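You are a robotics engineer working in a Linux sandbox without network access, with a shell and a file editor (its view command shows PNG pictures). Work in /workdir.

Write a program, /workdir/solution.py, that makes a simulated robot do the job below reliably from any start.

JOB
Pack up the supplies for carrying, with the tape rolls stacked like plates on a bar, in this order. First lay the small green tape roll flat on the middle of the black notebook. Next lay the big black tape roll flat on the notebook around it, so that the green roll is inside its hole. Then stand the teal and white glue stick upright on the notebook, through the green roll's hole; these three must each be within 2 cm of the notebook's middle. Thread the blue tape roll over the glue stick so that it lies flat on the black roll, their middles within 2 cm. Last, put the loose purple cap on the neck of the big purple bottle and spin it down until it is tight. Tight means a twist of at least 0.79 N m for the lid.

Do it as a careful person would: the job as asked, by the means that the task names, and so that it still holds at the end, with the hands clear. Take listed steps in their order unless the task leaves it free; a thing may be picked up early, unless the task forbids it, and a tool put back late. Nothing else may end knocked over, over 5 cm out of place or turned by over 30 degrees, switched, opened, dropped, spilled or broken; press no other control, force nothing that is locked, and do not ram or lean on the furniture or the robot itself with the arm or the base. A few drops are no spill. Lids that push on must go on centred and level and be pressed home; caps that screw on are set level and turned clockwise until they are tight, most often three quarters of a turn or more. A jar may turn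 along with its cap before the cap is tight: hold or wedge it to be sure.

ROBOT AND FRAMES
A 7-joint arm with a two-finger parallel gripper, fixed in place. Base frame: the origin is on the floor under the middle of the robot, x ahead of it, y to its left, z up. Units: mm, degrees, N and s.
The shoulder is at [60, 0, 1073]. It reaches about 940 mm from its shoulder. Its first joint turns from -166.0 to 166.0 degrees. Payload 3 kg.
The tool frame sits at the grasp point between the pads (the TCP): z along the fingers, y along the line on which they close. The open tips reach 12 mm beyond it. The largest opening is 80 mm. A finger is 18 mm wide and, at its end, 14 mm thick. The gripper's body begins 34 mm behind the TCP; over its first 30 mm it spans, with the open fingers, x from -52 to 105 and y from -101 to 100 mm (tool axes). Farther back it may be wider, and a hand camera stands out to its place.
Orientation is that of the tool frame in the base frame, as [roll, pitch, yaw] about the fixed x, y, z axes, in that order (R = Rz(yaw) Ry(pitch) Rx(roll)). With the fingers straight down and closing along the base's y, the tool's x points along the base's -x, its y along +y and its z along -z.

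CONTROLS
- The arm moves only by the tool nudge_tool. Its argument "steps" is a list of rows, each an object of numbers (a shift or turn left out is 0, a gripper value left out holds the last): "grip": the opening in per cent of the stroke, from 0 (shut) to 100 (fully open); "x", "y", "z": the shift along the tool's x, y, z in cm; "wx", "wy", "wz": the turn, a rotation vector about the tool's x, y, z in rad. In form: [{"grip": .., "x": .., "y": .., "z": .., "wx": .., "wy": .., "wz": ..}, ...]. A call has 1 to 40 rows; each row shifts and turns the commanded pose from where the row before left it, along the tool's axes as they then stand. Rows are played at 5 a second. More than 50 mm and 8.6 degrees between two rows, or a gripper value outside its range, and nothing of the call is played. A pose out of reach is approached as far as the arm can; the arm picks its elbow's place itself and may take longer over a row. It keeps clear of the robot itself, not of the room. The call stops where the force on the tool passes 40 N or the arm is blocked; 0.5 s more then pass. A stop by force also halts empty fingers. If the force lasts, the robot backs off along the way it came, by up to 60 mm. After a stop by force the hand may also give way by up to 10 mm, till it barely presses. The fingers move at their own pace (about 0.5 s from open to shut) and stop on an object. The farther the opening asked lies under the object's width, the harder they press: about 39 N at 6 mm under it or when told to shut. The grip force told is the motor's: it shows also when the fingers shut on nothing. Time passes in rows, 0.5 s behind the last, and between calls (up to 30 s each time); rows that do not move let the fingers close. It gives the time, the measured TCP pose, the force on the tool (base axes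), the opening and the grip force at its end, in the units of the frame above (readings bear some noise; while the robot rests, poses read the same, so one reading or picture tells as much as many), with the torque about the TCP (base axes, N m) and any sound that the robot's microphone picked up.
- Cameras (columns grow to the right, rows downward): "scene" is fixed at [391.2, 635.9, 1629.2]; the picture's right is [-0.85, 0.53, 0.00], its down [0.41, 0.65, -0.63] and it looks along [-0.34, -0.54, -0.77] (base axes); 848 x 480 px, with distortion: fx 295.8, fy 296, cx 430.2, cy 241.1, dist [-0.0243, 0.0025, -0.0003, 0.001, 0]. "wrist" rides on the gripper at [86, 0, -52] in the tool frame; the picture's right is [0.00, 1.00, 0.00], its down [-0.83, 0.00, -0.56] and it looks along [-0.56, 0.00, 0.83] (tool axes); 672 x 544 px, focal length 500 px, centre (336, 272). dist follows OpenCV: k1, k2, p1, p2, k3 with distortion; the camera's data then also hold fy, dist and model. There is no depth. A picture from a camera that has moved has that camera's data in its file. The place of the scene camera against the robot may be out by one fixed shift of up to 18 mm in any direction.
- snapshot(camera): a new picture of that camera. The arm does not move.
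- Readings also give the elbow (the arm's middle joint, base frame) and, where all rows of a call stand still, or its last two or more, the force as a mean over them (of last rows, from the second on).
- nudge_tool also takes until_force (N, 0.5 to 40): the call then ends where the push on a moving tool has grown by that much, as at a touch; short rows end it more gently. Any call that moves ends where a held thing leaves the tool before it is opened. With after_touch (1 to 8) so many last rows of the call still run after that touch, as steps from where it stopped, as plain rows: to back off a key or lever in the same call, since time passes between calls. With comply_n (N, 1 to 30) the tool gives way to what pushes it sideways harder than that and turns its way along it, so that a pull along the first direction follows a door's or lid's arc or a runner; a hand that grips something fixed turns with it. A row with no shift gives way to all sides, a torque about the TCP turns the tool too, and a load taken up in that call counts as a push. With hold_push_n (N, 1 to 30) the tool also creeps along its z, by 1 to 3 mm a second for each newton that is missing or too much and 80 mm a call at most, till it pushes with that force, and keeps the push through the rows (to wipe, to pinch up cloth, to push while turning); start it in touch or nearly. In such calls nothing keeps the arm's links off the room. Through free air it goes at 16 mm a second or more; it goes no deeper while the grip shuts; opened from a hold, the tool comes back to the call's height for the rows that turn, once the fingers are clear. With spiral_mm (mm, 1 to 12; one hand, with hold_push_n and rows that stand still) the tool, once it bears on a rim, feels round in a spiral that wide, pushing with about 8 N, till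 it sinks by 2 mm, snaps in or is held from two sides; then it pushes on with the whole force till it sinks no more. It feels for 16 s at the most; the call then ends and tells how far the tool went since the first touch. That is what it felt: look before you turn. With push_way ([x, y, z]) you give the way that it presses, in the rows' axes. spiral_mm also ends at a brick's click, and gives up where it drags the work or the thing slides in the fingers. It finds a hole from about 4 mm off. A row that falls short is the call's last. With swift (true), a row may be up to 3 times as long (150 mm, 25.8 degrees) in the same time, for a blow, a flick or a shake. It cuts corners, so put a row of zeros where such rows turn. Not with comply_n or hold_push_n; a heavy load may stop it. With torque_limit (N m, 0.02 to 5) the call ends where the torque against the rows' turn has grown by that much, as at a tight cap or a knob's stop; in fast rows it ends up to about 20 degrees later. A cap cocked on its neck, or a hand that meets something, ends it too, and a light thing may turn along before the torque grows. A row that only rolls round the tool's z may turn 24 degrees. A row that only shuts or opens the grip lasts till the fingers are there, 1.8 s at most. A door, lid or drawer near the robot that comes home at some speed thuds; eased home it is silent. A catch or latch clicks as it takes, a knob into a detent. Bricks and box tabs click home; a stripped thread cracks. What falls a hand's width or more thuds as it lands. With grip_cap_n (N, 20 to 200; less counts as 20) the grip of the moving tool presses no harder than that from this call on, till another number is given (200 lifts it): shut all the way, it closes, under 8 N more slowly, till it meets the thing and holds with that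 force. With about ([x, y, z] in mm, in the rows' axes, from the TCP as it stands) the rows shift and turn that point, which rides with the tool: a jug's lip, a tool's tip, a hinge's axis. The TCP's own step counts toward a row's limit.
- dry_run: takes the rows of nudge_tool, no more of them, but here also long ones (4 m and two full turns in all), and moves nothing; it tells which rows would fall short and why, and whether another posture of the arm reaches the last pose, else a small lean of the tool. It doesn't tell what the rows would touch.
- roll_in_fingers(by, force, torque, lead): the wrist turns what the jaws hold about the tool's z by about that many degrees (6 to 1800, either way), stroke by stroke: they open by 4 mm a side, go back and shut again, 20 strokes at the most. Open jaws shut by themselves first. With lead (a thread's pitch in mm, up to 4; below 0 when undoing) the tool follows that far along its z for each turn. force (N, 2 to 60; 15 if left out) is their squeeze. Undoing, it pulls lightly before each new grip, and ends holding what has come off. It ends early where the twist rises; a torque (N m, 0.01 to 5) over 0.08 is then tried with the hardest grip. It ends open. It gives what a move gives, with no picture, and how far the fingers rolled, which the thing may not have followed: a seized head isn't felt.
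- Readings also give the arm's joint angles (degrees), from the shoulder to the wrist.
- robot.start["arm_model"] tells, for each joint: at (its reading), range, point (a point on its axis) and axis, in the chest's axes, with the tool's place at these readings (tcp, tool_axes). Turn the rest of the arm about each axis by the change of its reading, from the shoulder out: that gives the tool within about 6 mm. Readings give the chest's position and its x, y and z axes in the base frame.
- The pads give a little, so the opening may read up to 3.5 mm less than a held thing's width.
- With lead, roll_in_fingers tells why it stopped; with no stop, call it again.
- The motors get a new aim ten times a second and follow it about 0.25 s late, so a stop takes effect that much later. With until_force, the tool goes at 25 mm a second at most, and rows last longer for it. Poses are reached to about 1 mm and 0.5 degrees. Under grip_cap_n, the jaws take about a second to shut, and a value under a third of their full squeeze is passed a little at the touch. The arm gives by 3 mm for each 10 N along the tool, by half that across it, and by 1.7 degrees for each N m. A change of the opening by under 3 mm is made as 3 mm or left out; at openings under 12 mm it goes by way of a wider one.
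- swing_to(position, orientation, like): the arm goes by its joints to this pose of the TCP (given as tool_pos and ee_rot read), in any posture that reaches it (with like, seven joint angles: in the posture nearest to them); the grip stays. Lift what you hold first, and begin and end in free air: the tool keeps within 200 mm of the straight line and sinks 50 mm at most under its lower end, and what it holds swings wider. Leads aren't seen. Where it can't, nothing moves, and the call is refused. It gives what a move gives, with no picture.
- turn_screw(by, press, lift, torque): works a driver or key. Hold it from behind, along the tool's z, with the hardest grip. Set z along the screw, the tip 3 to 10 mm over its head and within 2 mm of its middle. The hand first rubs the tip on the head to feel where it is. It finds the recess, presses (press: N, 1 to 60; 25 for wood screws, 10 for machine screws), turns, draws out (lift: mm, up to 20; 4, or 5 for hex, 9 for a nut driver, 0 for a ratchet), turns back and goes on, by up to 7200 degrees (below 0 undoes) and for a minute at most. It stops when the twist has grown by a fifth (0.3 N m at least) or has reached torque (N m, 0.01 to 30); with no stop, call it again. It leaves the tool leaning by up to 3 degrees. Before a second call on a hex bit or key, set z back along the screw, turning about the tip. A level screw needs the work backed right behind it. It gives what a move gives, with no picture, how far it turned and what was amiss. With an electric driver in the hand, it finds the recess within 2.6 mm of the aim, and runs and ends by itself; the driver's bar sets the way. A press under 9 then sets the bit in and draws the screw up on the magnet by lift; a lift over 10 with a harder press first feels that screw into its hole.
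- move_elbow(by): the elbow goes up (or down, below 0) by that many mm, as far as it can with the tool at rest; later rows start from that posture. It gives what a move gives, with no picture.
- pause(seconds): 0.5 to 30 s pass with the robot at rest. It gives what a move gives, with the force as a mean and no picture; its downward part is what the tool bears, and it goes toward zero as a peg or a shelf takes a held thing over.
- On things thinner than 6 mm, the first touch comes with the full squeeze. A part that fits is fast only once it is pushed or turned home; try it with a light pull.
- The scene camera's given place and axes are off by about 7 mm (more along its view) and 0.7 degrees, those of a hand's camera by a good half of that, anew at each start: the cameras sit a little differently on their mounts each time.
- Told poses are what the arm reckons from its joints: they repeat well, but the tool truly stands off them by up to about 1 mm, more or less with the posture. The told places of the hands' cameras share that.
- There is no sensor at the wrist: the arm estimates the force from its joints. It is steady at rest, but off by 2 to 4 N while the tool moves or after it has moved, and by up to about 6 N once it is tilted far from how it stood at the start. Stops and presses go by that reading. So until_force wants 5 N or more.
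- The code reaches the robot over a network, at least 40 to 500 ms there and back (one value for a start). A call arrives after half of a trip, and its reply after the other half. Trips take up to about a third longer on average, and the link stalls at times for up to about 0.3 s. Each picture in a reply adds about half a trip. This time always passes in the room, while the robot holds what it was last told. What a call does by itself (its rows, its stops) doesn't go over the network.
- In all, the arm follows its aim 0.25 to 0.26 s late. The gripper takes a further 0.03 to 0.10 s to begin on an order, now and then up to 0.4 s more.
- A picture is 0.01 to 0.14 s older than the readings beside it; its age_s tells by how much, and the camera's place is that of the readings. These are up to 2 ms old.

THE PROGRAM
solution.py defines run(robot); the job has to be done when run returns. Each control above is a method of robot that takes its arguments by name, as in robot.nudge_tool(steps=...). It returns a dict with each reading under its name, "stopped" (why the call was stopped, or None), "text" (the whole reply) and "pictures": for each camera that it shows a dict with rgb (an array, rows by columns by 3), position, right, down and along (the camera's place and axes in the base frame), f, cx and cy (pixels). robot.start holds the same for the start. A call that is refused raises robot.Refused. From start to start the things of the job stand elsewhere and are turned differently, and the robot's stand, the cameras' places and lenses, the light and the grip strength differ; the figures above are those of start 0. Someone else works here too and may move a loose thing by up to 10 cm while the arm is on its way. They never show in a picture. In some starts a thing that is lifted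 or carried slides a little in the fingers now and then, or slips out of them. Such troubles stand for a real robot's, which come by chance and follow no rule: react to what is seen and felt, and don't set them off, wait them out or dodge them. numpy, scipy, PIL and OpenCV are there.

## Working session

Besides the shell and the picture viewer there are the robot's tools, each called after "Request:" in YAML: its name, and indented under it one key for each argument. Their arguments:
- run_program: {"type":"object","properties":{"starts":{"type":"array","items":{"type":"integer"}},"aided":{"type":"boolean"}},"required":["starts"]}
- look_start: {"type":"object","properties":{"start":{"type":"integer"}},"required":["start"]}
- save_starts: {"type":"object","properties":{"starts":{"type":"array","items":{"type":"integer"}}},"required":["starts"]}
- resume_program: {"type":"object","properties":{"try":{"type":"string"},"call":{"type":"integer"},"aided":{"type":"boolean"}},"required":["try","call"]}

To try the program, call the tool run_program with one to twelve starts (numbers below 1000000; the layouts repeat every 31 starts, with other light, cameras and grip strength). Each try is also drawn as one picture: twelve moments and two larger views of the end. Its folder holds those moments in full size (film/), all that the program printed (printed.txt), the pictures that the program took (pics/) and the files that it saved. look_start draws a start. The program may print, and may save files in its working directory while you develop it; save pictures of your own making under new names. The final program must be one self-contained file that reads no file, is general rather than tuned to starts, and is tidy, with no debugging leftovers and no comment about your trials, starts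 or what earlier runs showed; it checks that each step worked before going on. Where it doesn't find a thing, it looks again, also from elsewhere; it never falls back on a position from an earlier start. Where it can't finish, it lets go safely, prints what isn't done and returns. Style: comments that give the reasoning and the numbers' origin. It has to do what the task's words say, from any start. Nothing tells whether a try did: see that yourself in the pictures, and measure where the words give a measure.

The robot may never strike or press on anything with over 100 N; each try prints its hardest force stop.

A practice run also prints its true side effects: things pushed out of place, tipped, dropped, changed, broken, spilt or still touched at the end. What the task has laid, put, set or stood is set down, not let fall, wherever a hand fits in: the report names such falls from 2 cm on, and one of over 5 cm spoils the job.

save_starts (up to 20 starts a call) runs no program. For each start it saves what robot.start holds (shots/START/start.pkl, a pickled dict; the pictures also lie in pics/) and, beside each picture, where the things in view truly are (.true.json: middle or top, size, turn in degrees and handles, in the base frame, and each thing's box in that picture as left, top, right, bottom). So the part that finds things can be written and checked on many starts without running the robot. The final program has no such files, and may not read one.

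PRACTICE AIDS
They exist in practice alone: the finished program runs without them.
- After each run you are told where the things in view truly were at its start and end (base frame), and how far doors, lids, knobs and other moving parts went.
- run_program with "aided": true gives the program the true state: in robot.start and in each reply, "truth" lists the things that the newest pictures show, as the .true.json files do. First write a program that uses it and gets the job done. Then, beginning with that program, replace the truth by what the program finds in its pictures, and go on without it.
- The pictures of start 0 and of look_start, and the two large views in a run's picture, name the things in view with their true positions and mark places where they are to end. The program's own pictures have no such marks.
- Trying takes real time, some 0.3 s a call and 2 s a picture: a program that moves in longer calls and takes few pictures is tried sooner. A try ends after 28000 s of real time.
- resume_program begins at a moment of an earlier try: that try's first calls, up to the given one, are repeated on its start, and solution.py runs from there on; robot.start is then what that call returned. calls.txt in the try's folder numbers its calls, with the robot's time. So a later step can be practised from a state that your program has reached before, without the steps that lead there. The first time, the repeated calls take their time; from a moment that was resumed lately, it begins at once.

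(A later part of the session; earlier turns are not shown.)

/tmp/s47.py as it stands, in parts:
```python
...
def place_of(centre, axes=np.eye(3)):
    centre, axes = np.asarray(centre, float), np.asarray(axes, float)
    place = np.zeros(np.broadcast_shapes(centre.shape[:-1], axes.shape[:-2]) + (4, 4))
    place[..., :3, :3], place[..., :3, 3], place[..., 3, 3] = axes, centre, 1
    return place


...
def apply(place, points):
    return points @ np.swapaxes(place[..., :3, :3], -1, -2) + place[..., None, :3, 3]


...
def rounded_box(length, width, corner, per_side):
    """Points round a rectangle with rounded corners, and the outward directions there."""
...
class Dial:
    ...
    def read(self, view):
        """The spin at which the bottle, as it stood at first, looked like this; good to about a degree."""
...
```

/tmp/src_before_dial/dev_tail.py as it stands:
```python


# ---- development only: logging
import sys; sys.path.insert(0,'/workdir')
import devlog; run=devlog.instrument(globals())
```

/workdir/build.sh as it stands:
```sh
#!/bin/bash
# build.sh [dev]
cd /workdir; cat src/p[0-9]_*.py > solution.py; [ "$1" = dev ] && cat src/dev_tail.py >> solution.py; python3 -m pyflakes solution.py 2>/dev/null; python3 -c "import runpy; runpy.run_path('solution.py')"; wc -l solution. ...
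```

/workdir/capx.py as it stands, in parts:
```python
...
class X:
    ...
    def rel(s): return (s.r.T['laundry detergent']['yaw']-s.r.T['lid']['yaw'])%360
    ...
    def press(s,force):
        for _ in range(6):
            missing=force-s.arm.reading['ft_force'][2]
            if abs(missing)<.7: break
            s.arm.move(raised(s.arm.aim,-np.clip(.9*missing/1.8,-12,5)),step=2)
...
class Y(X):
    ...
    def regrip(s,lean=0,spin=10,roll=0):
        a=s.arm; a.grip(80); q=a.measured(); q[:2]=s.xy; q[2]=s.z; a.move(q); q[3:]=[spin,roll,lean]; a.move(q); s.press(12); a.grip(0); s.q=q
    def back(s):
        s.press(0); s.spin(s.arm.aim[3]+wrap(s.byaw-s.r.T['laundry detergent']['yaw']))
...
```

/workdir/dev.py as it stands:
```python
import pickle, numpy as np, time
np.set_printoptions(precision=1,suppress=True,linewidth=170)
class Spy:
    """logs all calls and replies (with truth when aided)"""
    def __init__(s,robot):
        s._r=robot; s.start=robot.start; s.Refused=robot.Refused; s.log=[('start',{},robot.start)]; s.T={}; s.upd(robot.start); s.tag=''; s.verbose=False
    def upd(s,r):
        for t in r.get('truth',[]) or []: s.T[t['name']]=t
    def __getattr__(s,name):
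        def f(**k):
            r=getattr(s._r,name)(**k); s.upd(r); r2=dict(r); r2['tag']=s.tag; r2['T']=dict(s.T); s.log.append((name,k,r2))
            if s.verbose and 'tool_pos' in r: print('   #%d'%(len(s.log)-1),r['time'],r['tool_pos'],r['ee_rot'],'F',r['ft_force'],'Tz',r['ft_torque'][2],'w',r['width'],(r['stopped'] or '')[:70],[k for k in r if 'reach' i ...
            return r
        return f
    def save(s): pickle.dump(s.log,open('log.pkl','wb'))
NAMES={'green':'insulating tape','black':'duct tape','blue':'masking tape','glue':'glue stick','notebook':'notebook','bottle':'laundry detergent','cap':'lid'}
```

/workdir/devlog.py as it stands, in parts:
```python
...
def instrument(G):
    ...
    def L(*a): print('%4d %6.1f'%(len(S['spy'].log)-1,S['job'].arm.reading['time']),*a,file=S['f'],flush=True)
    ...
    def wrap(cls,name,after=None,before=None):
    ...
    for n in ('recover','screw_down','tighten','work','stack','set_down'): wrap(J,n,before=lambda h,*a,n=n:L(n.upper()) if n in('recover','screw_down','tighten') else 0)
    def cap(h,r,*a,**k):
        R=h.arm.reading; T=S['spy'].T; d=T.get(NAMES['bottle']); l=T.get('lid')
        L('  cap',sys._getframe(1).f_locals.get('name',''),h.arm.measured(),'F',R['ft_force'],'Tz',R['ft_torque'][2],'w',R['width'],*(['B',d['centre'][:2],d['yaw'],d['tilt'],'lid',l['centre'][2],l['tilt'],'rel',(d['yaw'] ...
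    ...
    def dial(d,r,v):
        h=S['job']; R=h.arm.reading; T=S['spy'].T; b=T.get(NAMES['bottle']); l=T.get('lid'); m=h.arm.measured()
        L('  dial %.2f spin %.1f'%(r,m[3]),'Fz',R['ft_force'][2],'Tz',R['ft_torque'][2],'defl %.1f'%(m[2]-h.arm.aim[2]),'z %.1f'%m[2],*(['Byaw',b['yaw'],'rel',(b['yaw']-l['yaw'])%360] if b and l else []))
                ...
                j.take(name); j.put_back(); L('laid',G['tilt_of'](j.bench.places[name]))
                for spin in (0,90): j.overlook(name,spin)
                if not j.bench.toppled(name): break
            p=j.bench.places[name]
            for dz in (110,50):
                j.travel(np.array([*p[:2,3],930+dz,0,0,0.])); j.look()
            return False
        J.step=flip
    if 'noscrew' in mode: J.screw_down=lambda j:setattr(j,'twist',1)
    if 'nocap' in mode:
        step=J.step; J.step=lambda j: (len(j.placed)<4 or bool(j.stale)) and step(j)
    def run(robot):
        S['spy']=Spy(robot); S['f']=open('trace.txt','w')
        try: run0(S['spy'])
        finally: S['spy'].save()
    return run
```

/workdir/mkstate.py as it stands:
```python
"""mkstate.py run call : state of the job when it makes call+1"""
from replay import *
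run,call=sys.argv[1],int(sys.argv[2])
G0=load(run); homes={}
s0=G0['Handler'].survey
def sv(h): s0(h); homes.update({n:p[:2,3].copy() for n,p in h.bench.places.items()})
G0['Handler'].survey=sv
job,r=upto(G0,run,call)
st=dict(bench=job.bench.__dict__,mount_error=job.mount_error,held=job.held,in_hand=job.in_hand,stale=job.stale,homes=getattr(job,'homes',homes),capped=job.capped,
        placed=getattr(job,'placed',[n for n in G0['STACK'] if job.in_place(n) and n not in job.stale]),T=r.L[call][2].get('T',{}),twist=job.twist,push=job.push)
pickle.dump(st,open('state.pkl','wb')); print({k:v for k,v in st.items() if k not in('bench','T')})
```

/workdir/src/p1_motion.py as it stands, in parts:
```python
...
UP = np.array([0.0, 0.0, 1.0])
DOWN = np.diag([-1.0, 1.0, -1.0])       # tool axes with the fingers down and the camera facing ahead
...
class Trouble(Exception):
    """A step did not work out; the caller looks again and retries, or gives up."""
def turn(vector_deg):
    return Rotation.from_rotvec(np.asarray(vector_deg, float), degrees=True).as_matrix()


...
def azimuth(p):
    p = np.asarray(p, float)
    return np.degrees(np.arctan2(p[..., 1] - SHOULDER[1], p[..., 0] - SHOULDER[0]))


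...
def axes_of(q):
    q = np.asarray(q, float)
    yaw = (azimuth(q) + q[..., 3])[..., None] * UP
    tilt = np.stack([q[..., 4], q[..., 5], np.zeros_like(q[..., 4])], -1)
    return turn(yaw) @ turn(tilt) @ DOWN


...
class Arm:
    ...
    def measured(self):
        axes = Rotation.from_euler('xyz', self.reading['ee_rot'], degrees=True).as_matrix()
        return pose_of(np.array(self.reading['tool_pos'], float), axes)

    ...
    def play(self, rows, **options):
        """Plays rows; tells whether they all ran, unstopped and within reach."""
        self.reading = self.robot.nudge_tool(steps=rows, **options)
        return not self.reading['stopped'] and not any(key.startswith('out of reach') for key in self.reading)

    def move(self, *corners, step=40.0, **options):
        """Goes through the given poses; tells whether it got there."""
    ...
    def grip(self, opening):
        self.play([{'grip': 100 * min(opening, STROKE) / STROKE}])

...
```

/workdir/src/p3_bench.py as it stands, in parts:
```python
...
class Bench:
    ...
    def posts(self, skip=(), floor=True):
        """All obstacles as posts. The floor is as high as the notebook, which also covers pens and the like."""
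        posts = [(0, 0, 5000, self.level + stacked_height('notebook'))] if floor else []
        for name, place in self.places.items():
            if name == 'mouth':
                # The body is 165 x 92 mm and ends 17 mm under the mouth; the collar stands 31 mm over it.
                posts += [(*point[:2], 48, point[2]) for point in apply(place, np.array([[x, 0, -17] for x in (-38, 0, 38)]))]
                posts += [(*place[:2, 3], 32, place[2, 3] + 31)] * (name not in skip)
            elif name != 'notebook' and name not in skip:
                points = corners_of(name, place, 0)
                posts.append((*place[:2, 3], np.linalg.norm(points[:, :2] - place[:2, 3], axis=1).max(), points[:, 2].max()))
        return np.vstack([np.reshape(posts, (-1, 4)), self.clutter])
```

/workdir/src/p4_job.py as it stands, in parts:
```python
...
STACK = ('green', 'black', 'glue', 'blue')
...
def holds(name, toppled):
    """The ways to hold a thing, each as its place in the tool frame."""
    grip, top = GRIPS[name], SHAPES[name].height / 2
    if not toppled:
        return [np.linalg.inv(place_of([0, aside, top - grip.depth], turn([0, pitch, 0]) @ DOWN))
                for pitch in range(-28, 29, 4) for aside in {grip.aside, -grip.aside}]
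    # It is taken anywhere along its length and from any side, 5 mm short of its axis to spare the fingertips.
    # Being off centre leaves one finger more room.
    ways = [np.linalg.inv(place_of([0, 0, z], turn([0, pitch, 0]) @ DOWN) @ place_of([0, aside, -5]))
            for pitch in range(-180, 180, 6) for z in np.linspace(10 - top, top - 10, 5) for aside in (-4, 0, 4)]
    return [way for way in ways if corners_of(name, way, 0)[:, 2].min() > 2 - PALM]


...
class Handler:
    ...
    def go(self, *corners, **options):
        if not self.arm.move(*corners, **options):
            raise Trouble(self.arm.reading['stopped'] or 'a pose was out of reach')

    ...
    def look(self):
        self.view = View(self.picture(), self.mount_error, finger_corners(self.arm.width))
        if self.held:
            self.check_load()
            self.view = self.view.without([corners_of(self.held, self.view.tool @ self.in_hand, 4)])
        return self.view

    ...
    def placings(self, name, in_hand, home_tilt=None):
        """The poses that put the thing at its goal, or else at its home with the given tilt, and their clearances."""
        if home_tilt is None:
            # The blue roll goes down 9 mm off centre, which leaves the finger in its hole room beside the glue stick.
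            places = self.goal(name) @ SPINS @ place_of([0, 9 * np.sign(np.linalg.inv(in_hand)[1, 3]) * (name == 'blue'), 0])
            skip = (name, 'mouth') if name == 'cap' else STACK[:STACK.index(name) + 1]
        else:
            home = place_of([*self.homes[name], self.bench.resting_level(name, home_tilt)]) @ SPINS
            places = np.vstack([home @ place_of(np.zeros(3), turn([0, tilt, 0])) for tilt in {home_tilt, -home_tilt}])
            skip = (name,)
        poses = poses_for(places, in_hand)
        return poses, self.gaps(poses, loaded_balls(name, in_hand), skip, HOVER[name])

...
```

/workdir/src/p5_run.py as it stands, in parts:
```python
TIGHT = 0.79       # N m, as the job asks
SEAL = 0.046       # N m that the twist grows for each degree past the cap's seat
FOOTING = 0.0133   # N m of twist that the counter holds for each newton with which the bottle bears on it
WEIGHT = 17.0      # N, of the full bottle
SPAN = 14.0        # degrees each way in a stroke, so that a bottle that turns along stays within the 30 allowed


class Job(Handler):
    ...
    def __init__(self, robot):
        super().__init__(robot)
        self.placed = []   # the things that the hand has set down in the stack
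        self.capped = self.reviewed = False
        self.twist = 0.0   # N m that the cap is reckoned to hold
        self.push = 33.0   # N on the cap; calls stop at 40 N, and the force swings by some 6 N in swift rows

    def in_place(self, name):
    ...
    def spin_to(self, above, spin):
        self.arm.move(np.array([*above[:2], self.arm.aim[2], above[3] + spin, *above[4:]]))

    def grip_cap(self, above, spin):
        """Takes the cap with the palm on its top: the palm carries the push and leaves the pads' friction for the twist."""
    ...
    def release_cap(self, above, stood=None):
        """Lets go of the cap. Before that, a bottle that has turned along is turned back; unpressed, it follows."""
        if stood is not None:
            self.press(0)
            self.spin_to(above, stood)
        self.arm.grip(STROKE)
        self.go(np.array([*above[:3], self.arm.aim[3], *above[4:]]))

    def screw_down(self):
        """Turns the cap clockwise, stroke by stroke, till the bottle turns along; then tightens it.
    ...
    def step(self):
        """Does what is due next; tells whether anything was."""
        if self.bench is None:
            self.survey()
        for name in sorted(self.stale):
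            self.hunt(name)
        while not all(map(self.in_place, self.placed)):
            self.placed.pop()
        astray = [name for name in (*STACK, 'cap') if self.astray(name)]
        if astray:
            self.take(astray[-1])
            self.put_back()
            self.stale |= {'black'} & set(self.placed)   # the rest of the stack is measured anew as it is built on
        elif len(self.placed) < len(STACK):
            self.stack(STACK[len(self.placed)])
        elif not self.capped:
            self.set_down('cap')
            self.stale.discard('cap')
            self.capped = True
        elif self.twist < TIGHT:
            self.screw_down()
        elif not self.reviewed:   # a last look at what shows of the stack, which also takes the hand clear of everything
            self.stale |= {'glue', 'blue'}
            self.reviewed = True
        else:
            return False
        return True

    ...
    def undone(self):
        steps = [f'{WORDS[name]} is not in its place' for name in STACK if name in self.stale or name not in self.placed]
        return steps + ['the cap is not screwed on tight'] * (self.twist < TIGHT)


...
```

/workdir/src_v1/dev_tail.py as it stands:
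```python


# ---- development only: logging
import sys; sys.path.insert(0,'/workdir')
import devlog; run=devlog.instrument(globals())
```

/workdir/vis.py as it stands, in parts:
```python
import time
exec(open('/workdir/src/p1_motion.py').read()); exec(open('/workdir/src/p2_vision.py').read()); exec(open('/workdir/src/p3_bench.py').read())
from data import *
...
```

```bash
cd /workdir && cat >> capx.py <<'EOF'
class Z(Y):
    def past(s): return wrap(s.rel()-s.seat)
    def trial(s,spin,F,calls=4,P=(25.5,-25.5,0),lean=0,palm=True,slow=33):
        a=s.arm; s.regrip(lean,spin+10); s.press(slow); s.spin(spin-8); out=['%d:'%s.past()]
        m=a.measured(); hb=(azimuth(m)+m[3]-s.r.T['laundry detergent']['yaw']+90)%180-90; w=a.width
        rows=[dict(zip(('wx','wy','wz'),map(float,x*np.radians(axes_of(a.aim).T@UP)))) for x in P]*(40//len(P))
        for c in range(calls):
            s.press(F); ok=a.play(rows,swift=True); out.append('%d%s'%(s.past(),'' if ok else '!'+a.reading['stopped'].split()[3][:-1]))
            if not ok: a.aim=a.measured(); s.spin(spin-8)
        print('spin',spin,'F',F,P,'hb %.0f w %.1f'%(hb,w),' '.join(out),flush=True); s.back()
    def reset(s,spin,lean=0):
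        """back to about 10 past the seat"""
        a=s.arm
        for k in range(5):
            if s.past()<=12: break
            s.regrip(lean,spin); s.press(24)
            rows=[dict(zip(('wx','wy','wz'),map(float,w*np.radians(axes_of(a.aim).T@UP)))) for w in (-25.5,25.5,0)]*(3+3*k)
            keep=a.aim.copy()
            if not a.play(rows,swift=True): a.aim=a.measured(); keep[2]=a.aim[2]; a.move(keep)
            s.press(35); s.spin(spin+8); s.back()
        if s.past()<8:
            s.regrip(lean,spin); s.spin(spin-(14-s.past())); s.back()
EOF
grep -m1 grip_cap runs/053_start38/trace.txt | cut -c1-200; cat > solution.py <<'EOF'
import sys; sys.path.insert(0,'/workdir')
from capx import *
def run(robot):
    s=Z(robot,(361,544),1167); s.seat=252
    for spin,F in ((-21,25),(-10,25),(1,25),(12,25),(-21,20),(60,25)):
        s.trial(spin,F); s.reset(spin)
EOF
```

```text
 147  220.7   cap grip_cap [ 359.4  545.1 1165.3   -7.2    0.1   -0.4] F [0.3, 4.6, 11.2] Tz 0.08 w 56.8 B [360.0, 545.0] 45.0 0 lid 1179.0 0 rel 12.0 
```

Request:
resume_program:
  try: "053_start38"
  call: 229
  aided: true

```text
start 38: the program crashed; ended at 495 s after 130 calls; force stops 8, the hardest at 40 N; side effects: laundry detergent/cap is still touched; picture: runs/054_start38/film.png
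truly, at the start (base frame, mm): insulating tape middle [214.0, 469.0, 919.0], turned 92.0 degrees; notebook middle [483.0, 303.0, 916.0], turned 61.0 degrees; duct tape middle [833.0, 61.0, 934.0], turned -147.0 degrees; glue stick middle [535.0, 140.0, 958.0], turned -129.0 degrees; masking tape middle [711.0, 166.0, 922.0], turned 77.0 degrees; laundry detergent middle [361.0, 544.0, 1051.0], turned 45.0 degrees
truly, at the end (base frame, mm): insulating tape middle [482.0, 308.0, 932.0], turned 68.0 degrees; notebook middle [483.0, 303.0, 916.0], turned 61.0 degrees; duct tape middle [483.0, 309.0, 947.0], turned -110.0 degrees; glue stick middle [484.0, 307.0, 971.0], turned -106.0 degrees; masking tape middle [489.0, 301.0, 983.0], turned 89.0 degrees; laundry detergent middle [365.0, 548.0, 1051.0], turned 45.0 degrees; lid middle [365.0, 548.0, 1177.0], turned 138.0 degrees; tape measure middle [481.0, 608.0, 943.0], turned 115.0 degrees; door key middle [369.0, 697.0, 911.0], turned 75.0 degrees; pencil middle [622.0, 452.0, 914.0], turned 127.0 degrees; marker pen middle [665.0, 509.0, 919.0], turned 142.0 degrees
begin cmd -9.0 lag 0.00 tilt [-0.  -0.1] F [1.0, 1.1, -0.2] T [-0.13, 0.05, -0.13] B [361.0, 544.0] 44.0 0 rel 263.0 
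spin -21 F 25 (25.5, -25.5, 0) hb 0 w 57.5 16: 15!5 12!2 14!8 14!14
Traceback (most recent call last):
  File "solution.py", line 6, in run
    s.trial(spin,F); s.reset(spin)
                     ~~~~~~~^^^^^^
  File "/workdir/capx.py", line 80, in reset
    if not a.play(rows,swift=True): a.aim=a.measured(); keep[2]=a.aim[2]; a.move(keep)
           ~~~~~~^^^^^^^^^^^^^^^^^
  File "<string>", line 192, in play
  File "/workdir/dev.py", line 11, in f
    r=getattr(s._r,name)(**k); s.upd(r); r2=dict(r); r2['tag']=s.tag; r2['T']=dict(s.T); s.log.append((name,k,r2))
Refused: the rows must be a list of 1 to 40 entries
```

```bash
cd /workdir && cat > solution.py <<'EOF'
import sys; sys.path.insert(0,'/workdir')
from capx import *
def run(robot):
    s=Z(robot,(361,544),1167); s.seat=252
    for spin in (-10,-21,1.5,-43.5,24,-26,-16,-5,69,58):
        s.trial(spin,29,2)
EOF
```

```text
(no output)
```

Request:
resume_program:
  try: "053_start38"
  call: 229
  aided: true

```text
start 38: the program ran to its end; ended at 752 s after 224 calls; force stops 1, the hardest at 40 N; side effects: laundry detergent/cap is still touched; picture: runs/055_start38/film.png
truly, at the start (base frame, mm): insulating tape middle [214.0, 469.0, 919.0], turned 92.0 degrees; notebook middle [483.0, 303.0, 916.0], turned 61.0 degrees; duct tape middle [833.0, 61.0, 934.0], turned -147.0 degrees; glue stick middle [535.0, 140.0, 958.0], turned -129.0 degrees; masking tape middle [711.0, 166.0, 922.0], turned 77.0 degrees; laundry detergent middle [361.0, 544.0, 1051.0], turned 45.0 degrees
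truly, at the end (base frame, mm): insulating tape middle [482.0, 308.0, 932.0], turned 68.0 degrees; notebook middle [483.0, 303.0, 916.0], turned 61.0 degrees; duct tape middle [483.0, 309.0, 947.0], turned -110.0 degrees; glue stick middle [484.0, 307.0, 971.0], turned -106.0 degrees; masking tape middle [489.0, 301.0, 983.0], turned 89.0 degrees; laundry detergent middle [360.0, 545.0, 1051.0], turned 43.0 degrees; lid middle [360.0, 545.0, 1177.0], turned 127.0 degrees; tape measure middle [481.0, 608.0, 943.0], turned 115.0 degrees; door key middle [369.0, 697.0, 911.0], turned 75.0 degrees; pencil middle [622.0, 452.0, 914.0], turned 127.0 degrees; marker pen middle [665.0, 509.0, 919.0], turned 142.0 degrees
begin cmd -9.0 lag 0.00 tilt [-0.  -0.1] F [1.0, 1.1, -0.2] T [-0.13, 0.05, -0.13] B [361.0, 544.0] 44.0 0 rel 263.0 
spin -10 F 29 (25.5, -25.5, 0) hb 12 w 56.4 16: 17 20
spin -21 F 29 (25.5, -25.5, 0) hb 6 w 56.8 20: 20 21
spin 1.5 F 29 (25.5, -25.5, 0) hb 29 w 57.3 20: 20 21
spin -43.5 F 29 (25.5, -25.5, 0) hb -16 w 56.1 21: 21 22
spin 24 F 29 (25.5, -25.5, 0) hb 51 w 57.3 22: 22 23
spin -26 F 29 (25.5, -25.5, 0) hb 1 w 57.0 23: 23 23
spin -16 F 29 (25.5, -25.5, 0) hb 10 w 56.4 24: 24 24
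spin -5 F 29 (25.5, -25.5, 0) hb 23 w 57.5 23: 23 24
spin 69 F 29 (25.5, -25.5, 0) hb -84 w 57.5 24: 23 23
spin 58 F 29 (25.5, -25.5, 0) hb 85 w 56.1 24: 24 24
```

```bash
cd /workdir && sed -i 's/\*(3+3\*k)/*(5+2*k)/' capx.py && cat > solution.py <<'EOF'
import sys; sys.path.insert(0,'/workdir')
from capx import *
def run(robot):
    s=Z(robot,(361,544),1167); s.seat=252
    for spin in (1.5,-32,-26,-16,-43.5,-21):
        print('from',s.past(),s.r.T['laundry detergent']['yaw'],end=' '); s.trial(spin,29,2); s.reset(-10)
EOF
```

```text
(no output)
```

Request:
resume_program:
  try: "053_start38"
  call: 229
  aided: true

```text
start 38: the program ran to its end; ended at 1415 s after 720 calls; force stops 0; side effects: laundry detergent/cap is still touched; picture: runs/056_start38/film.png
truly, at the start (base frame, mm): insulating tape middle [214.0, 469.0, 919.0], turned 92.0 degrees; notebook middle [483.0, 303.0, 916.0], turned 61.0 degrees; duct tape middle [833.0, 61.0, 934.0], turned -147.0 degrees; glue stick middle [535.0, 140.0, 958.0], turned -129.0 degrees; masking tape middle [711.0, 166.0, 922.0], turned 77.0 degrees; laundry detergent middle [361.0, 544.0, 1051.0], turned 45.0 degrees
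truly, at the end (base frame, mm): insulating tape middle [482.0, 308.0, 932.0], turned 68.0 degrees; notebook middle [483.0, 303.0, 916.0], turned 61.0 degrees; duct tape middle [483.0, 309.0, 947.0], turned -110.0 degrees; glue stick middle [484.0, 307.0, 971.0], turned -106.0 degrees; masking tape middle [489.0, 301.0, 983.0], turned 89.0 degrees; laundry detergent middle [360.0, 542.0, 1052.0], turned 44.0 degrees; lid middle [360.0, 542.0, 1177.0], turned 130.0 degrees; tape measure middle [481.0, 608.0, 943.0], turned 115.0 degrees; pencil middle [622.0, 452.0, 914.0], turned 127.0 degrees; marker pen middle [665.0, 509.0, 919.0], turned 142.0 degrees
begin cmd -9.0 lag 0.00 tilt [-0.  -0.1] F [1.0, 1.1, -0.2] T [-0.13, 0.05, -0.13] B [361.0, 544.0] 44.0 0 rel 263.0 
from 11.0 44.0 spin 1.5 F 29 (25.5, -25.5, 0) hb 22 w 57.3 18: 18 19
from 17.0 45.0 spin -32 F 29 (25.5, -25.5, 0) hb -6 w 57.0 17: 18 20
from 19.0 45.0 spin -26 F 29 (25.5, -25.5, 0) hb 0 w 57.5 19: 20 21
from 20.0 44.0 spin -16 F 29 (25.5, -25.5, 0) hb 10 w 56.1 21: 21 21
from 21.0 44.0 spin -43.5 F 29 (25.5, -25.5, 0) hb -16 w 56.1 21: 22 22
from 22.0 45.0 spin -21 F 29 (25.5, -25.5, 0) hb 5 w 56.6 22: 22 23
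```

```bash
cd /workdir && cat mode.txt && ls runs | tail -5 && sed -n '/# The cap/,/# The whole/p' src/p5_run.py
```

```text
053_start38
053_start39
054_start38
055_start38
056_start38
    # The cap

    def feel_round(self, pose):
        """The cap has just 1 mm of play on the neck, so from the rim it is felt home; gives its height over the pose."""
        self.arm.play([{}] * 3, hold_push_n=8, spiral_mm=6, push_way=(axes_of(pose).T @ -UP).tolist())
        self.arm.aim = self.arm.measured()
        return self.arm.aim[2] - pose[2]

    def cap_pose(self, height):
        """The least leaning pose on the bottle's axis, `height` mm over the mouth, with room for a stroke each way."""
        mouth = self.bench.places['mouth']
        point = mouth[:3, 3] + height * UP
        # An upright hand's tips reach well under the cap; on the bottle's broad sides they have most room there.
        broadside = wrap(azimuth(mouth[:3, 0] + SHOULDER) - azimuth(point), 20, 180)
        for spin, lean in [(broadside, 0)] + [(0, lean) for lean in range(4, 33, 2)]:
            poses = np.array([[*point, spin + side * (SPAN + 4), 0, -lean] for side in (-1, 1)])
            if clearance(poses, hand_balls(STROKE)[:-4], self.bench.posts(('cap', 'mouth'))).min() >= MARGIN:
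                return poses.mean(0)
        raise Trouble('the bottle is out of reach')

    def press(self, force):
        """Moves the commanded pose up or down until the hand bears on the cap with this force."""
        for _ in range(5):
            missing = force - self.arm.reading['ft_force'][2]
            if abs(missing) < 1.5:
                break
            self.arm.move(raised(self.arm.aim, -np.clip(missing / STIFFNESS, -15, 7)), step=2)

    def spin_to(self, above, spin):
        self.arm.move(np.array([*above[:2], self.arm.aim[2], above[3] + spin, *above[4:]]))

    def grip_cap(self, above, spin):
        """Takes the cap with the palm on its top: the palm carries the push and leaves the pads' friction for the twist."""
        self.spin_to(above, spin)
        self.press(12)
        self.arm.grip(0)
        if abs(self.arm.width - GRIPS['cap'].width) > 3:
            self.capped = False
            self.stale |= {'cap', 'mouth'}
            raise Trouble('the cap is not on the bottle')

    def release_cap(self, above, stood=None):
        """Lets go of the cap. Before that, a bottle that has turned along is turned back; unpressed, it follows."""
        if stood is not None:
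            self.press(0)
            self.spin_to(above, stood)
        self.arm.grip(STROKE)
        self.go(np.array([*above[:3], self.arm.aim[3], *above[4:]]))

    def screw_down(self):
        """Turns the cap clockwise, stroke by stroke, till the bottle turns along; then tightens it.

        The arm's own estimate of the torque is too coarse for this, so the camera watches the bottle."""
        top = SHAPES['cap'].height - 3.5
        clear = self.cap_pose(top + TIP + 20)
        self.travel(clear)
        self.go(self.cap_pose(top - PALM + 16), step=10)
        self.feel_down(self.arm.aim, 30)
        above = raised(self.arm.aim, 3)
        self.go(above)
        views = {}
        for spin in np.linspace(-SPAN, SPAN, 5):
            self.spin_to(above, spin)
            views[spin] = self.look()
        dial = Dial(views)
        for _ in range(int(400 / SPAN)):   # two full turns and more
            self.grip_cap(above, SPAN)
            self.spin_to(above, -SPAN)
            stood = dial.read(self.look())
            if stood > 3 - SPAN:
                self.release_cap(above, stood)
                break
            self.release_cap(above)
        # The reckoned twist runs high if the cap creeps in the fingers, so there is a fifth to spare, and a second grip.
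        for grips in range(4):
            if (grips >= 2 and self.twist > 1.2 * TIGHT) or not self.tighten(above, dial):
                break
        self.go(clear, step=10)
        if self.twist < TIGHT:
            raise Trouble('the cap is not tight yet')

    def tighten(self, above, dial):
        """Tightens the cap further in one grip; tells whether it was on its seat at all.

        The one hand cannot hold the bottle too, so it presses the bottle onto the counter."""
        self.grip_cap(above, 10)
        self.press(self.push)
        self.spin_to(above, -8)
        first = dial.read(self.look())
        if first < -2:
            self.release_cap(above, first)
            return False
        # The bottle has slid, which tells the twist so far. For the rest it is rocked: back from rest, and at once
        # sharply clockwise. Its inertia adds to the twist at each sharp turn, and the cap keeps what it gains.
        self.twist = max(self.twist, FOOTING * (WEIGHT + self.push))
        axis = np.radians(axes_of(self.arm.aim).T @ UP)
        rows = [dict(zip(('wx', 'wy', 'wz'), map(float, angle * axis))) for angle in (25.5, -25.5, 0)]
        for _ in range(6):
            self.press(self.push)
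            if not self.arm.play(rows * 13, swift=True):
                self.push -= 1
                self.arm.aim = self.arm.measured()
                self.spin_to(above, -8)
        last = dial.read(self.look())
        self.twist += SEAL * (first - last)
        self.release_cap(above, last)
        return True

    # The whole
```

```bash
cd /workdir && cp -r src src_v2 && python3 - <<'EOF'
def sub(f,old,new):
    s=open(f).read(); assert s.count(old)==1,(f,old,s.count(old)); open(f,'w').write(s.replace(old,new))
f='src/p5_run.py'
s=open(f).read()
old=s[s.index("        # The reckoned twist runs high if"):s.index("    # The whole")]
new='''        # The reckoned twist runs high if the cap creeps in the fingers, so there is a fifth to spare, and there are
        # at least four full grips. They lie at different angles, so that one that sits badly is not repeated.
        full = 0
        for spin in (14, 4, 10, 0) * 2:
            full += self.tighten(above, dial, spin)
            if full >= 4 and self.twist > 1.2 * TIGHT:
                break
        self.go(clear, step=10)
        if full < 4 or self.twist < TIGHT:
            raise Trouble('the cap is not tight yet')
        self.tight = True

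    def tighten(self, above, dial, spin):
        """Tightens the cap further in one grip; tells whether that ran its full course.

        The one hand cannot hold the bottle too, so it presses the bottle onto the counter."""
        def drag(to):
            self.press(PUSH)
            self.spin_to(above, to)
            return dial.read(self.look())

        self.grip_cap(above, spin)
        first = drag(spin - SPAN)
        if first < spin - SPAN + 4:   # the bottle has not slid, so the cap still turns easily
            self.twist = 0.0
            self.release_cap(above, first)
            return False
        # The bottle has slid, which tells the twist so far. For the rest it is rocked: back from rest, and at once
        # sharply clockwise. Its inertia adds to the twist at each sharp turn, and the cap keeps what it gains.
        axis = np.radians(axes_of(self.arm.aim).T @ UP)
        rows = [dict(zip(('wx', 'wy', 'wz'), map(float, angle * axis))) for angle in (25.5, -25.5, 0)]
        for _ in range(3):
            self.press(PUSH - 4)   # the force swings by up to 10 N in swift rows
            smooth = self.arm.play(rows * 13, swift=True)
            if not smooth:
                self.arm.aim = self.arm.measured()
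                break
        last = drag(spin - SPAN - 5)   # under the same strain as at first, so that the give of arm and pads cancels
        self.twist = max(self.twist, FOOTING * (WEIGHT + PUSH)) + SEAL * (first - last)
        self.release_cap(above, last)
        return smooth

'''
sub(f,old,new)
sub(f,"        self.push = 33.0   # N on the cap; calls stop at 40 N, and the force swings by some 6 N in swift rows\n","")
sub(f,"WEIGHT = 17.0      # N, of the full bottle\n","WEIGHT = 17.0      # N, of the full bottle\nPUSH = 33.0        # N on the cap; calls stop at 40 N\n")
sub(f,"self.capped = self.reviewed = False","self.capped = self.tight = self.reviewed = False")
sub(f,"        elif self.twist < TIGHT:\n            self.screw_down()","        elif not self.tight:\n            self.screw_down()")
sub(f,"['the cap is not screwed on tight'] * (self.twist < TIGHT)","['the cap is not screwed on tight'] * (not self.tight)")
sub(f,"self.stale |= {'black'} & set(self.placed)   # the rest of the stack is measured anew as it is built on",
      "self.stale |= {'black'} & set(self.placed[-2:])   # the rest is measured as it is built on, or at the end")
f='src/p4_job.py'
sub(f,'''    if not toppled:
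        return [np.linalg.inv(place_of([0, aside, top - grip.depth], turn([0, pitch, 0]) @ DOWN))
''','''    if not toppled:   # tilted, the tips' corners come 1 mm lower for each 8 degrees, and the hand stays that much higher
        return [np.linalg.inv(place_of([0, aside, top - grip.depth + abs(pitch) / 8], turn([0, pitch, 0]) @ DOWN))
''')
sub(f,"skip = (name, 'mouth') if name == 'cap' else STACK[:STACK.index(name) + 1]","skip = (name, 'mouth') if name == 'cap' else ('notebook', *STACK[:STACK.index(name) + 1])")
f='src/p3_bench.py'
sub(f,'''            elif name != 'notebook' and name not in skip:
''','''            elif name == 'notebook':   # only its rim can be in the way of a finger that reaches down beside it
                rim = apply(place, rounded_box(130, 185, 0, 8)[0] + 6.5 * UP)
                posts += [(*point[:2], 16, point[2]) for point in rim] * (not floor and name not in skip)
            elif name not in skip:
''')
EOF
sed -i "s/J.screw_down=lambda j:setattr(j,'twist',1)/J.screw_down=lambda j:setattr(j,'tight',True)/" devlog.py
sed -i "s/,twist=job.twist,push=job.push)/,twist=job.twist,tight=getattr(job,'tight',False))/" mkstate.py
python3 - <<'EOF'
import re
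s=open('/workdir/devlog.py').read()
s=s.replace("    def cap(h,r,*a,**k):","    wrap(J,'tighten',lambda h,r,*a:L('  twist %.2f'%h.twist,r))\n    def cap(h,r,*a,**k):")
open('/workdir/devlog.py','w').write(s)
EOF
python3 mkstate.py runs/053_start38 229; echo state > mode.txt; ./build.sh dev
```

```text
stopped 229 
{'mount_error': array([1.7, 1. , 2.1]), 'held': None, 'in_hand': array([[-1. , -0. , -0. , -0.8],
       [ 0. ,  1. , -0. ,  0. ],
       [ 0. , -0. , -1. ,  1.9],
       [ 0. ,  0. ,  0. ,  1. ]]), 'stale': set(), 'homes': {'black': array([833.3,  61.5]), 'blue': array([710.6, 166.7]), 'notebook': array([481.2, 308.3]), 'green': array([213.4, 468.9]), 'glue': array([534.2, 140.4]), 'mouth': array([359.3, 544.8]), 'cap': array([176.3, 571.9])}, 'capped': True, 'placed': ['green', 'black', 'glue', 'blue'], 'twist': 0.0, 'tight': False}
1328 solution.py
```

```bash
cd /workdir && python3 - <<'EOF'
def sub(f,old,new):
    s=open(f).read(); assert s.count(old)==1,(f,old,s.count(old)); open(f,'w').write(s.replace(old,new))
sub('src/p3_bench.py','''                rim = apply(place, rounded_box(130, 185, 0, 8)[0] + 6.5 * UP)
''','''                edge, outward = rounded_box(155, 210, 11, 8)
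                rim = apply(place, edge - 12 * outward + 6.5 * UP)
''')
EOF
./build.sh dev
```

```text
1329 solution.py
```

Request:
resume_program:
  try: "053_start38"
  call: 229
  aided: true

```text
start 38: the program ran to its end; ended at 608 s after 142 calls; force stops 0; side effects: none; picture: runs/057_start38/film.png
truly, at the start (base frame, mm): insulating tape middle [214.0, 469.0, 919.0], turned 92.0 degrees; notebook middle [483.0, 303.0, 916.0], turned 61.0 degrees; duct tape middle [833.0, 61.0, 934.0], turned -147.0 degrees; glue stick middle [535.0, 140.0, 958.0], turned -129.0 degrees; masking tape middle [711.0, 166.0, 922.0], turned 77.0 degrees; laundry detergent middle [361.0, 544.0, 1051.0], turned 45.0 degrees
truly, at the end (base frame, mm): insulating tape middle [482.0, 308.0, 932.0], turned 68.0 degrees; notebook middle [483.0, 303.0, 916.0], turned 61.0 degrees; duct tape middle [483.0, 309.0, 947.0], turned -110.0 degrees; glue stick middle [484.0, 307.0, 971.0], turned -106.0 degrees; masking tape middle [489.0, 301.0, 983.0], turned 89.0 degrees; laundry detergent middle [363.0, 546.0, 1051.0], turned 44.0 degrees; lid middle [363.0, 546.0, 1177.0], turned 129.0 degrees; pencil middle [622.0, 452.0, 914.0], turned 127.0 degrees; tape measure middle [481.0, 608.0, 943.0], turned 115.0 degrees
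Done.
```

```bash
cd /workdir; d=$(ls -d runs/* | tail -1); grep "dial\|twist\|TROUBLE" $d/trace.txt | cut -c1-120
```

```text
  21  351.2   dial 13.50 spin -34.2 Fz 11.7 Tz 0.29 defl 6.2 z 1162.3 Byaw 18.0 rel 264.0
  36  368.9   dial 9.75 spin -19.6 Fz 33.3 Tz 0.69 defl 18.8 z 1162.3 Byaw 36.0 rel 268.0
  44  399.7   dial 5.50 spin -25.4 Fz 33.3 Tz 0.42 defl 19.1 z 1161.9 Byaw 35.0 rel 273.0
  49  406.7   twist 0.86 True
  58  416.9   dial 4.50 spin -29.8 Fz 31.8 Tz 0.6 defl 18.3 z 1162.1 Byaw 31.0 rel 272.0
  66  447.4   dial 3.25 spin -35.2 Fz 32.9 Tz 0.46 defl 19.8 z 1162.1 Byaw 27.0 rel 273.0
  71  454.8   twist 0.92 True
  81  466.2   dial 10.50 spin -23.8 Fz 32.7 Tz 0.69 defl 19.4 z 1162.1 Byaw 31.0 rel 273.0
  88  495.9   dial 10.75 spin -29.0 Fz 31.9 Tz 0.51 defl 18.9 z 1162.1 Byaw 26.0 rel 275.0
  93  503.3   twist 0.91 True
 102  513.8   dial -0.25 spin -33.7 Fz 30.8 Tz 0.56 defl 19.5 z 1162.1 Byaw 32.0 rel 275.0
 109  543.4   dial -0.75 spin -38.7 Fz 34.0 Tz 0.41 defl 20.5 z 1162.0 Byaw 27.0 rel 275.0
 115  552.0   twist 0.93 True
 123  561.9   dial 14.00 spin -20.1 Fz 34.2 Tz 0.6 defl 19.8 z 1162.1 Byaw 31.0 rel 274.0
 132  593.5   dial 12.50 spin -25.0 Fz 32.8 Tz 0.3 defl 20.4 z 1162.0 Byaw 28.0 rel 275.0
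 137  600.8   twist 1.00 True
```

```bash
cd /workdir && : > mode.txt; sed -n '/TAKE green/,/TAKE blue/p' runs/053_start32/trace.txt | grep -v "travel" | cut -c1-170 | head -75
```

```text
  25   24.4 TAKE green
  25   24.4 grasp green [173.5 474.8 926.4   7.4  -0.   -4. ] gap 26
  29   46.7   see green True [169.7 478.6 920.5] tilt 0 m 0.96 sh 1.00 lvl 911.0 err [1.7 0.6 1.5] ttilt 0
  31   48.2   see green True [168.8 478.3 920.1] tilt 0 m 0.98 sh 1.00 lvl 910.6 err [0.8 0.3 1.1] ttilt 0
  36   53.7 TROUBLE in check_load the green tape roll is not properly in the hand
  36   53.7 RECOVER
  36   53.7 PUT_BACK
  37   54.2 TROUBLE in put_back stopped in row 1: the held thing left the tool; the commanded pose is now the measured one
  38   55.7 HUNT green
  40   57.6   see green True [173.8 476.8 920.5] tilt 0 m 0.91 sh 1.00 lvl 911.0 err [ 1.8 -0.2  1.5] ttilt 0
  40   57.6 TAKE green
  40   57.6 grasp green [173.8 476.8 926.    7.4  -0.   -4. ] gap 24
  44   61.7   see green True [173.1 477.2 920.2] tilt 0 m 0.97 sh 1.00 lvl 910.7 err [1.1 0.2 1.2] ttilt 0
  46   63.2   see green True [172.5 476.9 919.7] tilt 0 m 0.98 sh 1.00 lvl 910.2 err [ 0.5 -0.1  0.7] ttilt 0
  51   68.7   load green [0.4 0.  5.3] tilt 1 w 60.3 err [0.5 0.4 0.7] ttilt 0
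  53   72.0   load green [0.4 0.  5.3] tilt 0 w 60.3 err [ 0.4  1.  -0.1] ttilt 0
  53   72.0   see notebook True [461.4 359.3 916.7] tilt 0 m 0.85 sh 0.58 lvl 910.2 err [-1.6  2.3  0.7] ttilt 0
  55   74.0   load green [0.4 0.  5.3] tilt 0 w 60.3 err [0.5 0.9 0.2] ttilt 0
  56   74.9 place green [461.4 359.3 938.   18.2   0.1  -3.9] gap 47
  57   78.1 touch -0.1 z 937.9 [-4.6, -0.9, 2.5]
  57   78.1 LET_GO
  61   81.4   see green True [461.7 360.1 932.7] tilt 0 m 0.96 sh 1.00 lvl 910.2 err [0.7 0.1 0.7] ttilt 0
  61   81.4 TAKE black
  61   81.4 grasp black [734.8 350.  947.4  20.6   0.    0. ] gap 52
  65   86.5   see black True [770.4 320.9 934. ] tilt 0 m 0.93 sh 0.99 lvl 910.0 err [ 1.4 -0.1 -0. ] ttilt 0
  67   87.8   see black True [769.8 321.3 934.1] tilt 0 m 0.93 sh 0.53 lvl 910.1 err [0.8 0.3 0.1] ttilt 0
  72   93.0   load black [  0.1 -47.1  11.1] tilt 0 w 20.2 err [ 0.8  0.3 -0.3] ttilt 0
  74   95.5   load black [  0.1 -47.1  11.1] tilt 0 w 20.2 err [0.6 0.6 0.1] ttilt 0
  74   95.5   see green True [461.8 359.8 932.6] tilt 0 m 0.99 sh 0.97 lvl 910.1 err [ 0.8 -0.2  0.6] ttilt 0
  76   97.4   load black [  0.1 -47.1  11.1] tilt 1 w 20.2 err [0.5 0.4 0.5] ttilt 0
  77   98.3 place black [417.1 374.5 958.2  25.6   0.    0.1] gap 40
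  78  101.8 touch 0.3 z 958.5 [-4.1, -0.5, -0.2]
  78  101.8 LET_GO
  82  105.2   see black True [462.1 359.5 947.1] tilt 0 m 0.73 sh 0.94 lvl 910.1 err [1.1 0.5 0.1] ttilt 0
  82  105.2 TAKE glue
  82  105.2 grasp glue [526.6 191.5 983.4  25.7   0.    0. ] gap 52
  86  109.8   see glue True [526.9 194.8 958.6] tilt 0 m 0.80 sh 1.00 lvl 910.1 err [ 0.9 -0.2  0.6] ttilt 0
  88  111.0   see glue True [526.6 194.8 958.6] tilt 0 m 0.82 sh 1.00 lvl 910.1 err [ 0.6 -0.2  0.6] ttilt 0
  93  116.9   load glue [-0.1  0.  23.5] tilt 0 w 24.1 err [ 0.7  0.5 -0. ] ttilt 0
  95  119.1   load glue [-0.1  0.  23.5] tilt 0 w 24.1 err [0.6 0.9 0.1] ttilt 0
  95  119.1   see green True [462.  359.7 932.6] tilt 0 m 0.89 sh 0.86 lvl 910.1 err [ 1.  -0.3  0.6] ttilt 0
  97  120.8   load glue [-0.1  0.  23.5] tilt 0 w 24.1 err [0.6 0.2 0.3] ttilt 0
  97  120.8   see green True [461.8 359.9 932.6] tilt 0 m 0.90 sh 0.62 lvl 910.1 err [ 0.8 -0.1  0.6] ttilt 0
  98  121.8 place glue [461.8 360.  995.1  18.1  -0.1   0.3] gap 44
  99  123.2 touch 63.2 z 1058.3 [-4.3, -1.8, -1.3]
 102  125.4   load glue [-0.1  0.  23.5] tilt 1 w 24.1 err [0.4 0.3 0.3] ttilt 0
 102  125.4   see green True [462.2 359.7 932.6] tilt 0 m 0.88 sh 0.86 lvl 910.1 err [ 1.2 -0.3  0.6] ttilt 0
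 104  127.0   load glue [-0.1  0.  23.5] tilt 0 w 24.1 err [ 0.3  0.  -0.1] ttilt 0
 104  127.0   see green True [462.1 359.7 932.6] tilt 0 m 0.89 sh 0.61 lvl 910.1 err [ 1.1 -0.3  0.6] ttilt 0
 105  128.0 place glue [462.1 359.8 995.1  18.2  -0.1   0.3] gap 44
 106  132.6 touch -0.2 z 994.9 [-3.5, -1.0, 3.3]
 106  132.6 LET_GO
 110  136.6   see glue True [468.1 376.4 984.1] tilt 32 m 0.76 sh 1.00 lvl 910.1 err [ 7.1 17.4 13.1] ttilt 0
 110  136.6 TROUBLE in stack the glue stick did not come to lie in its place
 110  136.6 RECOVER
 112  140.8 TAKE glue
 112  140.8 grasp glue [ 463.4  365.  1004.1   25.3    0.    -3.6] gap 21
 116  144.0   see glue True [461.9 359.1 971.6] tilt 0 m 0.58 sh 1.00 lvl 910.1 err [0.9 0.1 0.6] ttilt 0
 117  145.0 grasp glue [461.9 359.1 995.1  18.2   0.    0. ] gap 12
 121  147.8   see glue True [461.8 359.  971.6] tilt 0 m 0.59 sh 1.00 lvl 910.1 err [ 0.8 -0.   0.6] ttilt 0
 123  149.0   see glue True [461.4 358.5 971.6] tilt 0 m 0.58 sh 1.00 lvl 910.1 err [ 0.4 -0.5  0.6] ttilt 0
 128  154.9   load glue [ 0.7  0.  24.3] tilt 0 w 24.1 err [ 0.  -0.5  0.2] ttilt 0
 129  156.6 PUT_BACK
 132  164.0 touch 0.0 z 982.9 [-3.2, -0.5, 3.5]
 132  164.0 LET_GO
 134  166.7 HUNT black
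 136  169.2   see black True [462.4 358.6 947.1] tilt 0 m 0.65 sh 1.00 lvl 910.1 err [ 1.4 -0.4  0.1] ttilt 0
 136  169.2 HUNT glue
 138  171.7   see glue True [528.3 195.  958.6] tilt 0 m 0.81 sh 1.00 lvl 910.1 err [ 1.3 -1.   0.6] ttilt 0
 138  171.7 TAKE glue
 138  171.7 grasp glue [528.3 195.  982.1   1.4   0.    0. ] gap 53
 142  175.8   see glue True [527.8 195.3 958.6] tilt 0 m 0.78 sh 1.00 lvl 910.1 err [ 0.8 -0.7  0.6] ttilt 0
 144  177.0   see glue True [527.3 195.7 958.6] tilt 0 m 0.80 sh 1.00 lvl 910.1 err [ 0.3 -0.3  0.6] ttilt 0
 149  182.9   load glue [ 0.2  0.  24.1] tilt 0 w 23.8 err [-0.5  0.3  0.2] ttilt 0
 151  184.9   load glue [ 0.2  0.  24.1] tilt 0 w 23.8 err [-0.2  0.6 -0.4] ttilt 0
```

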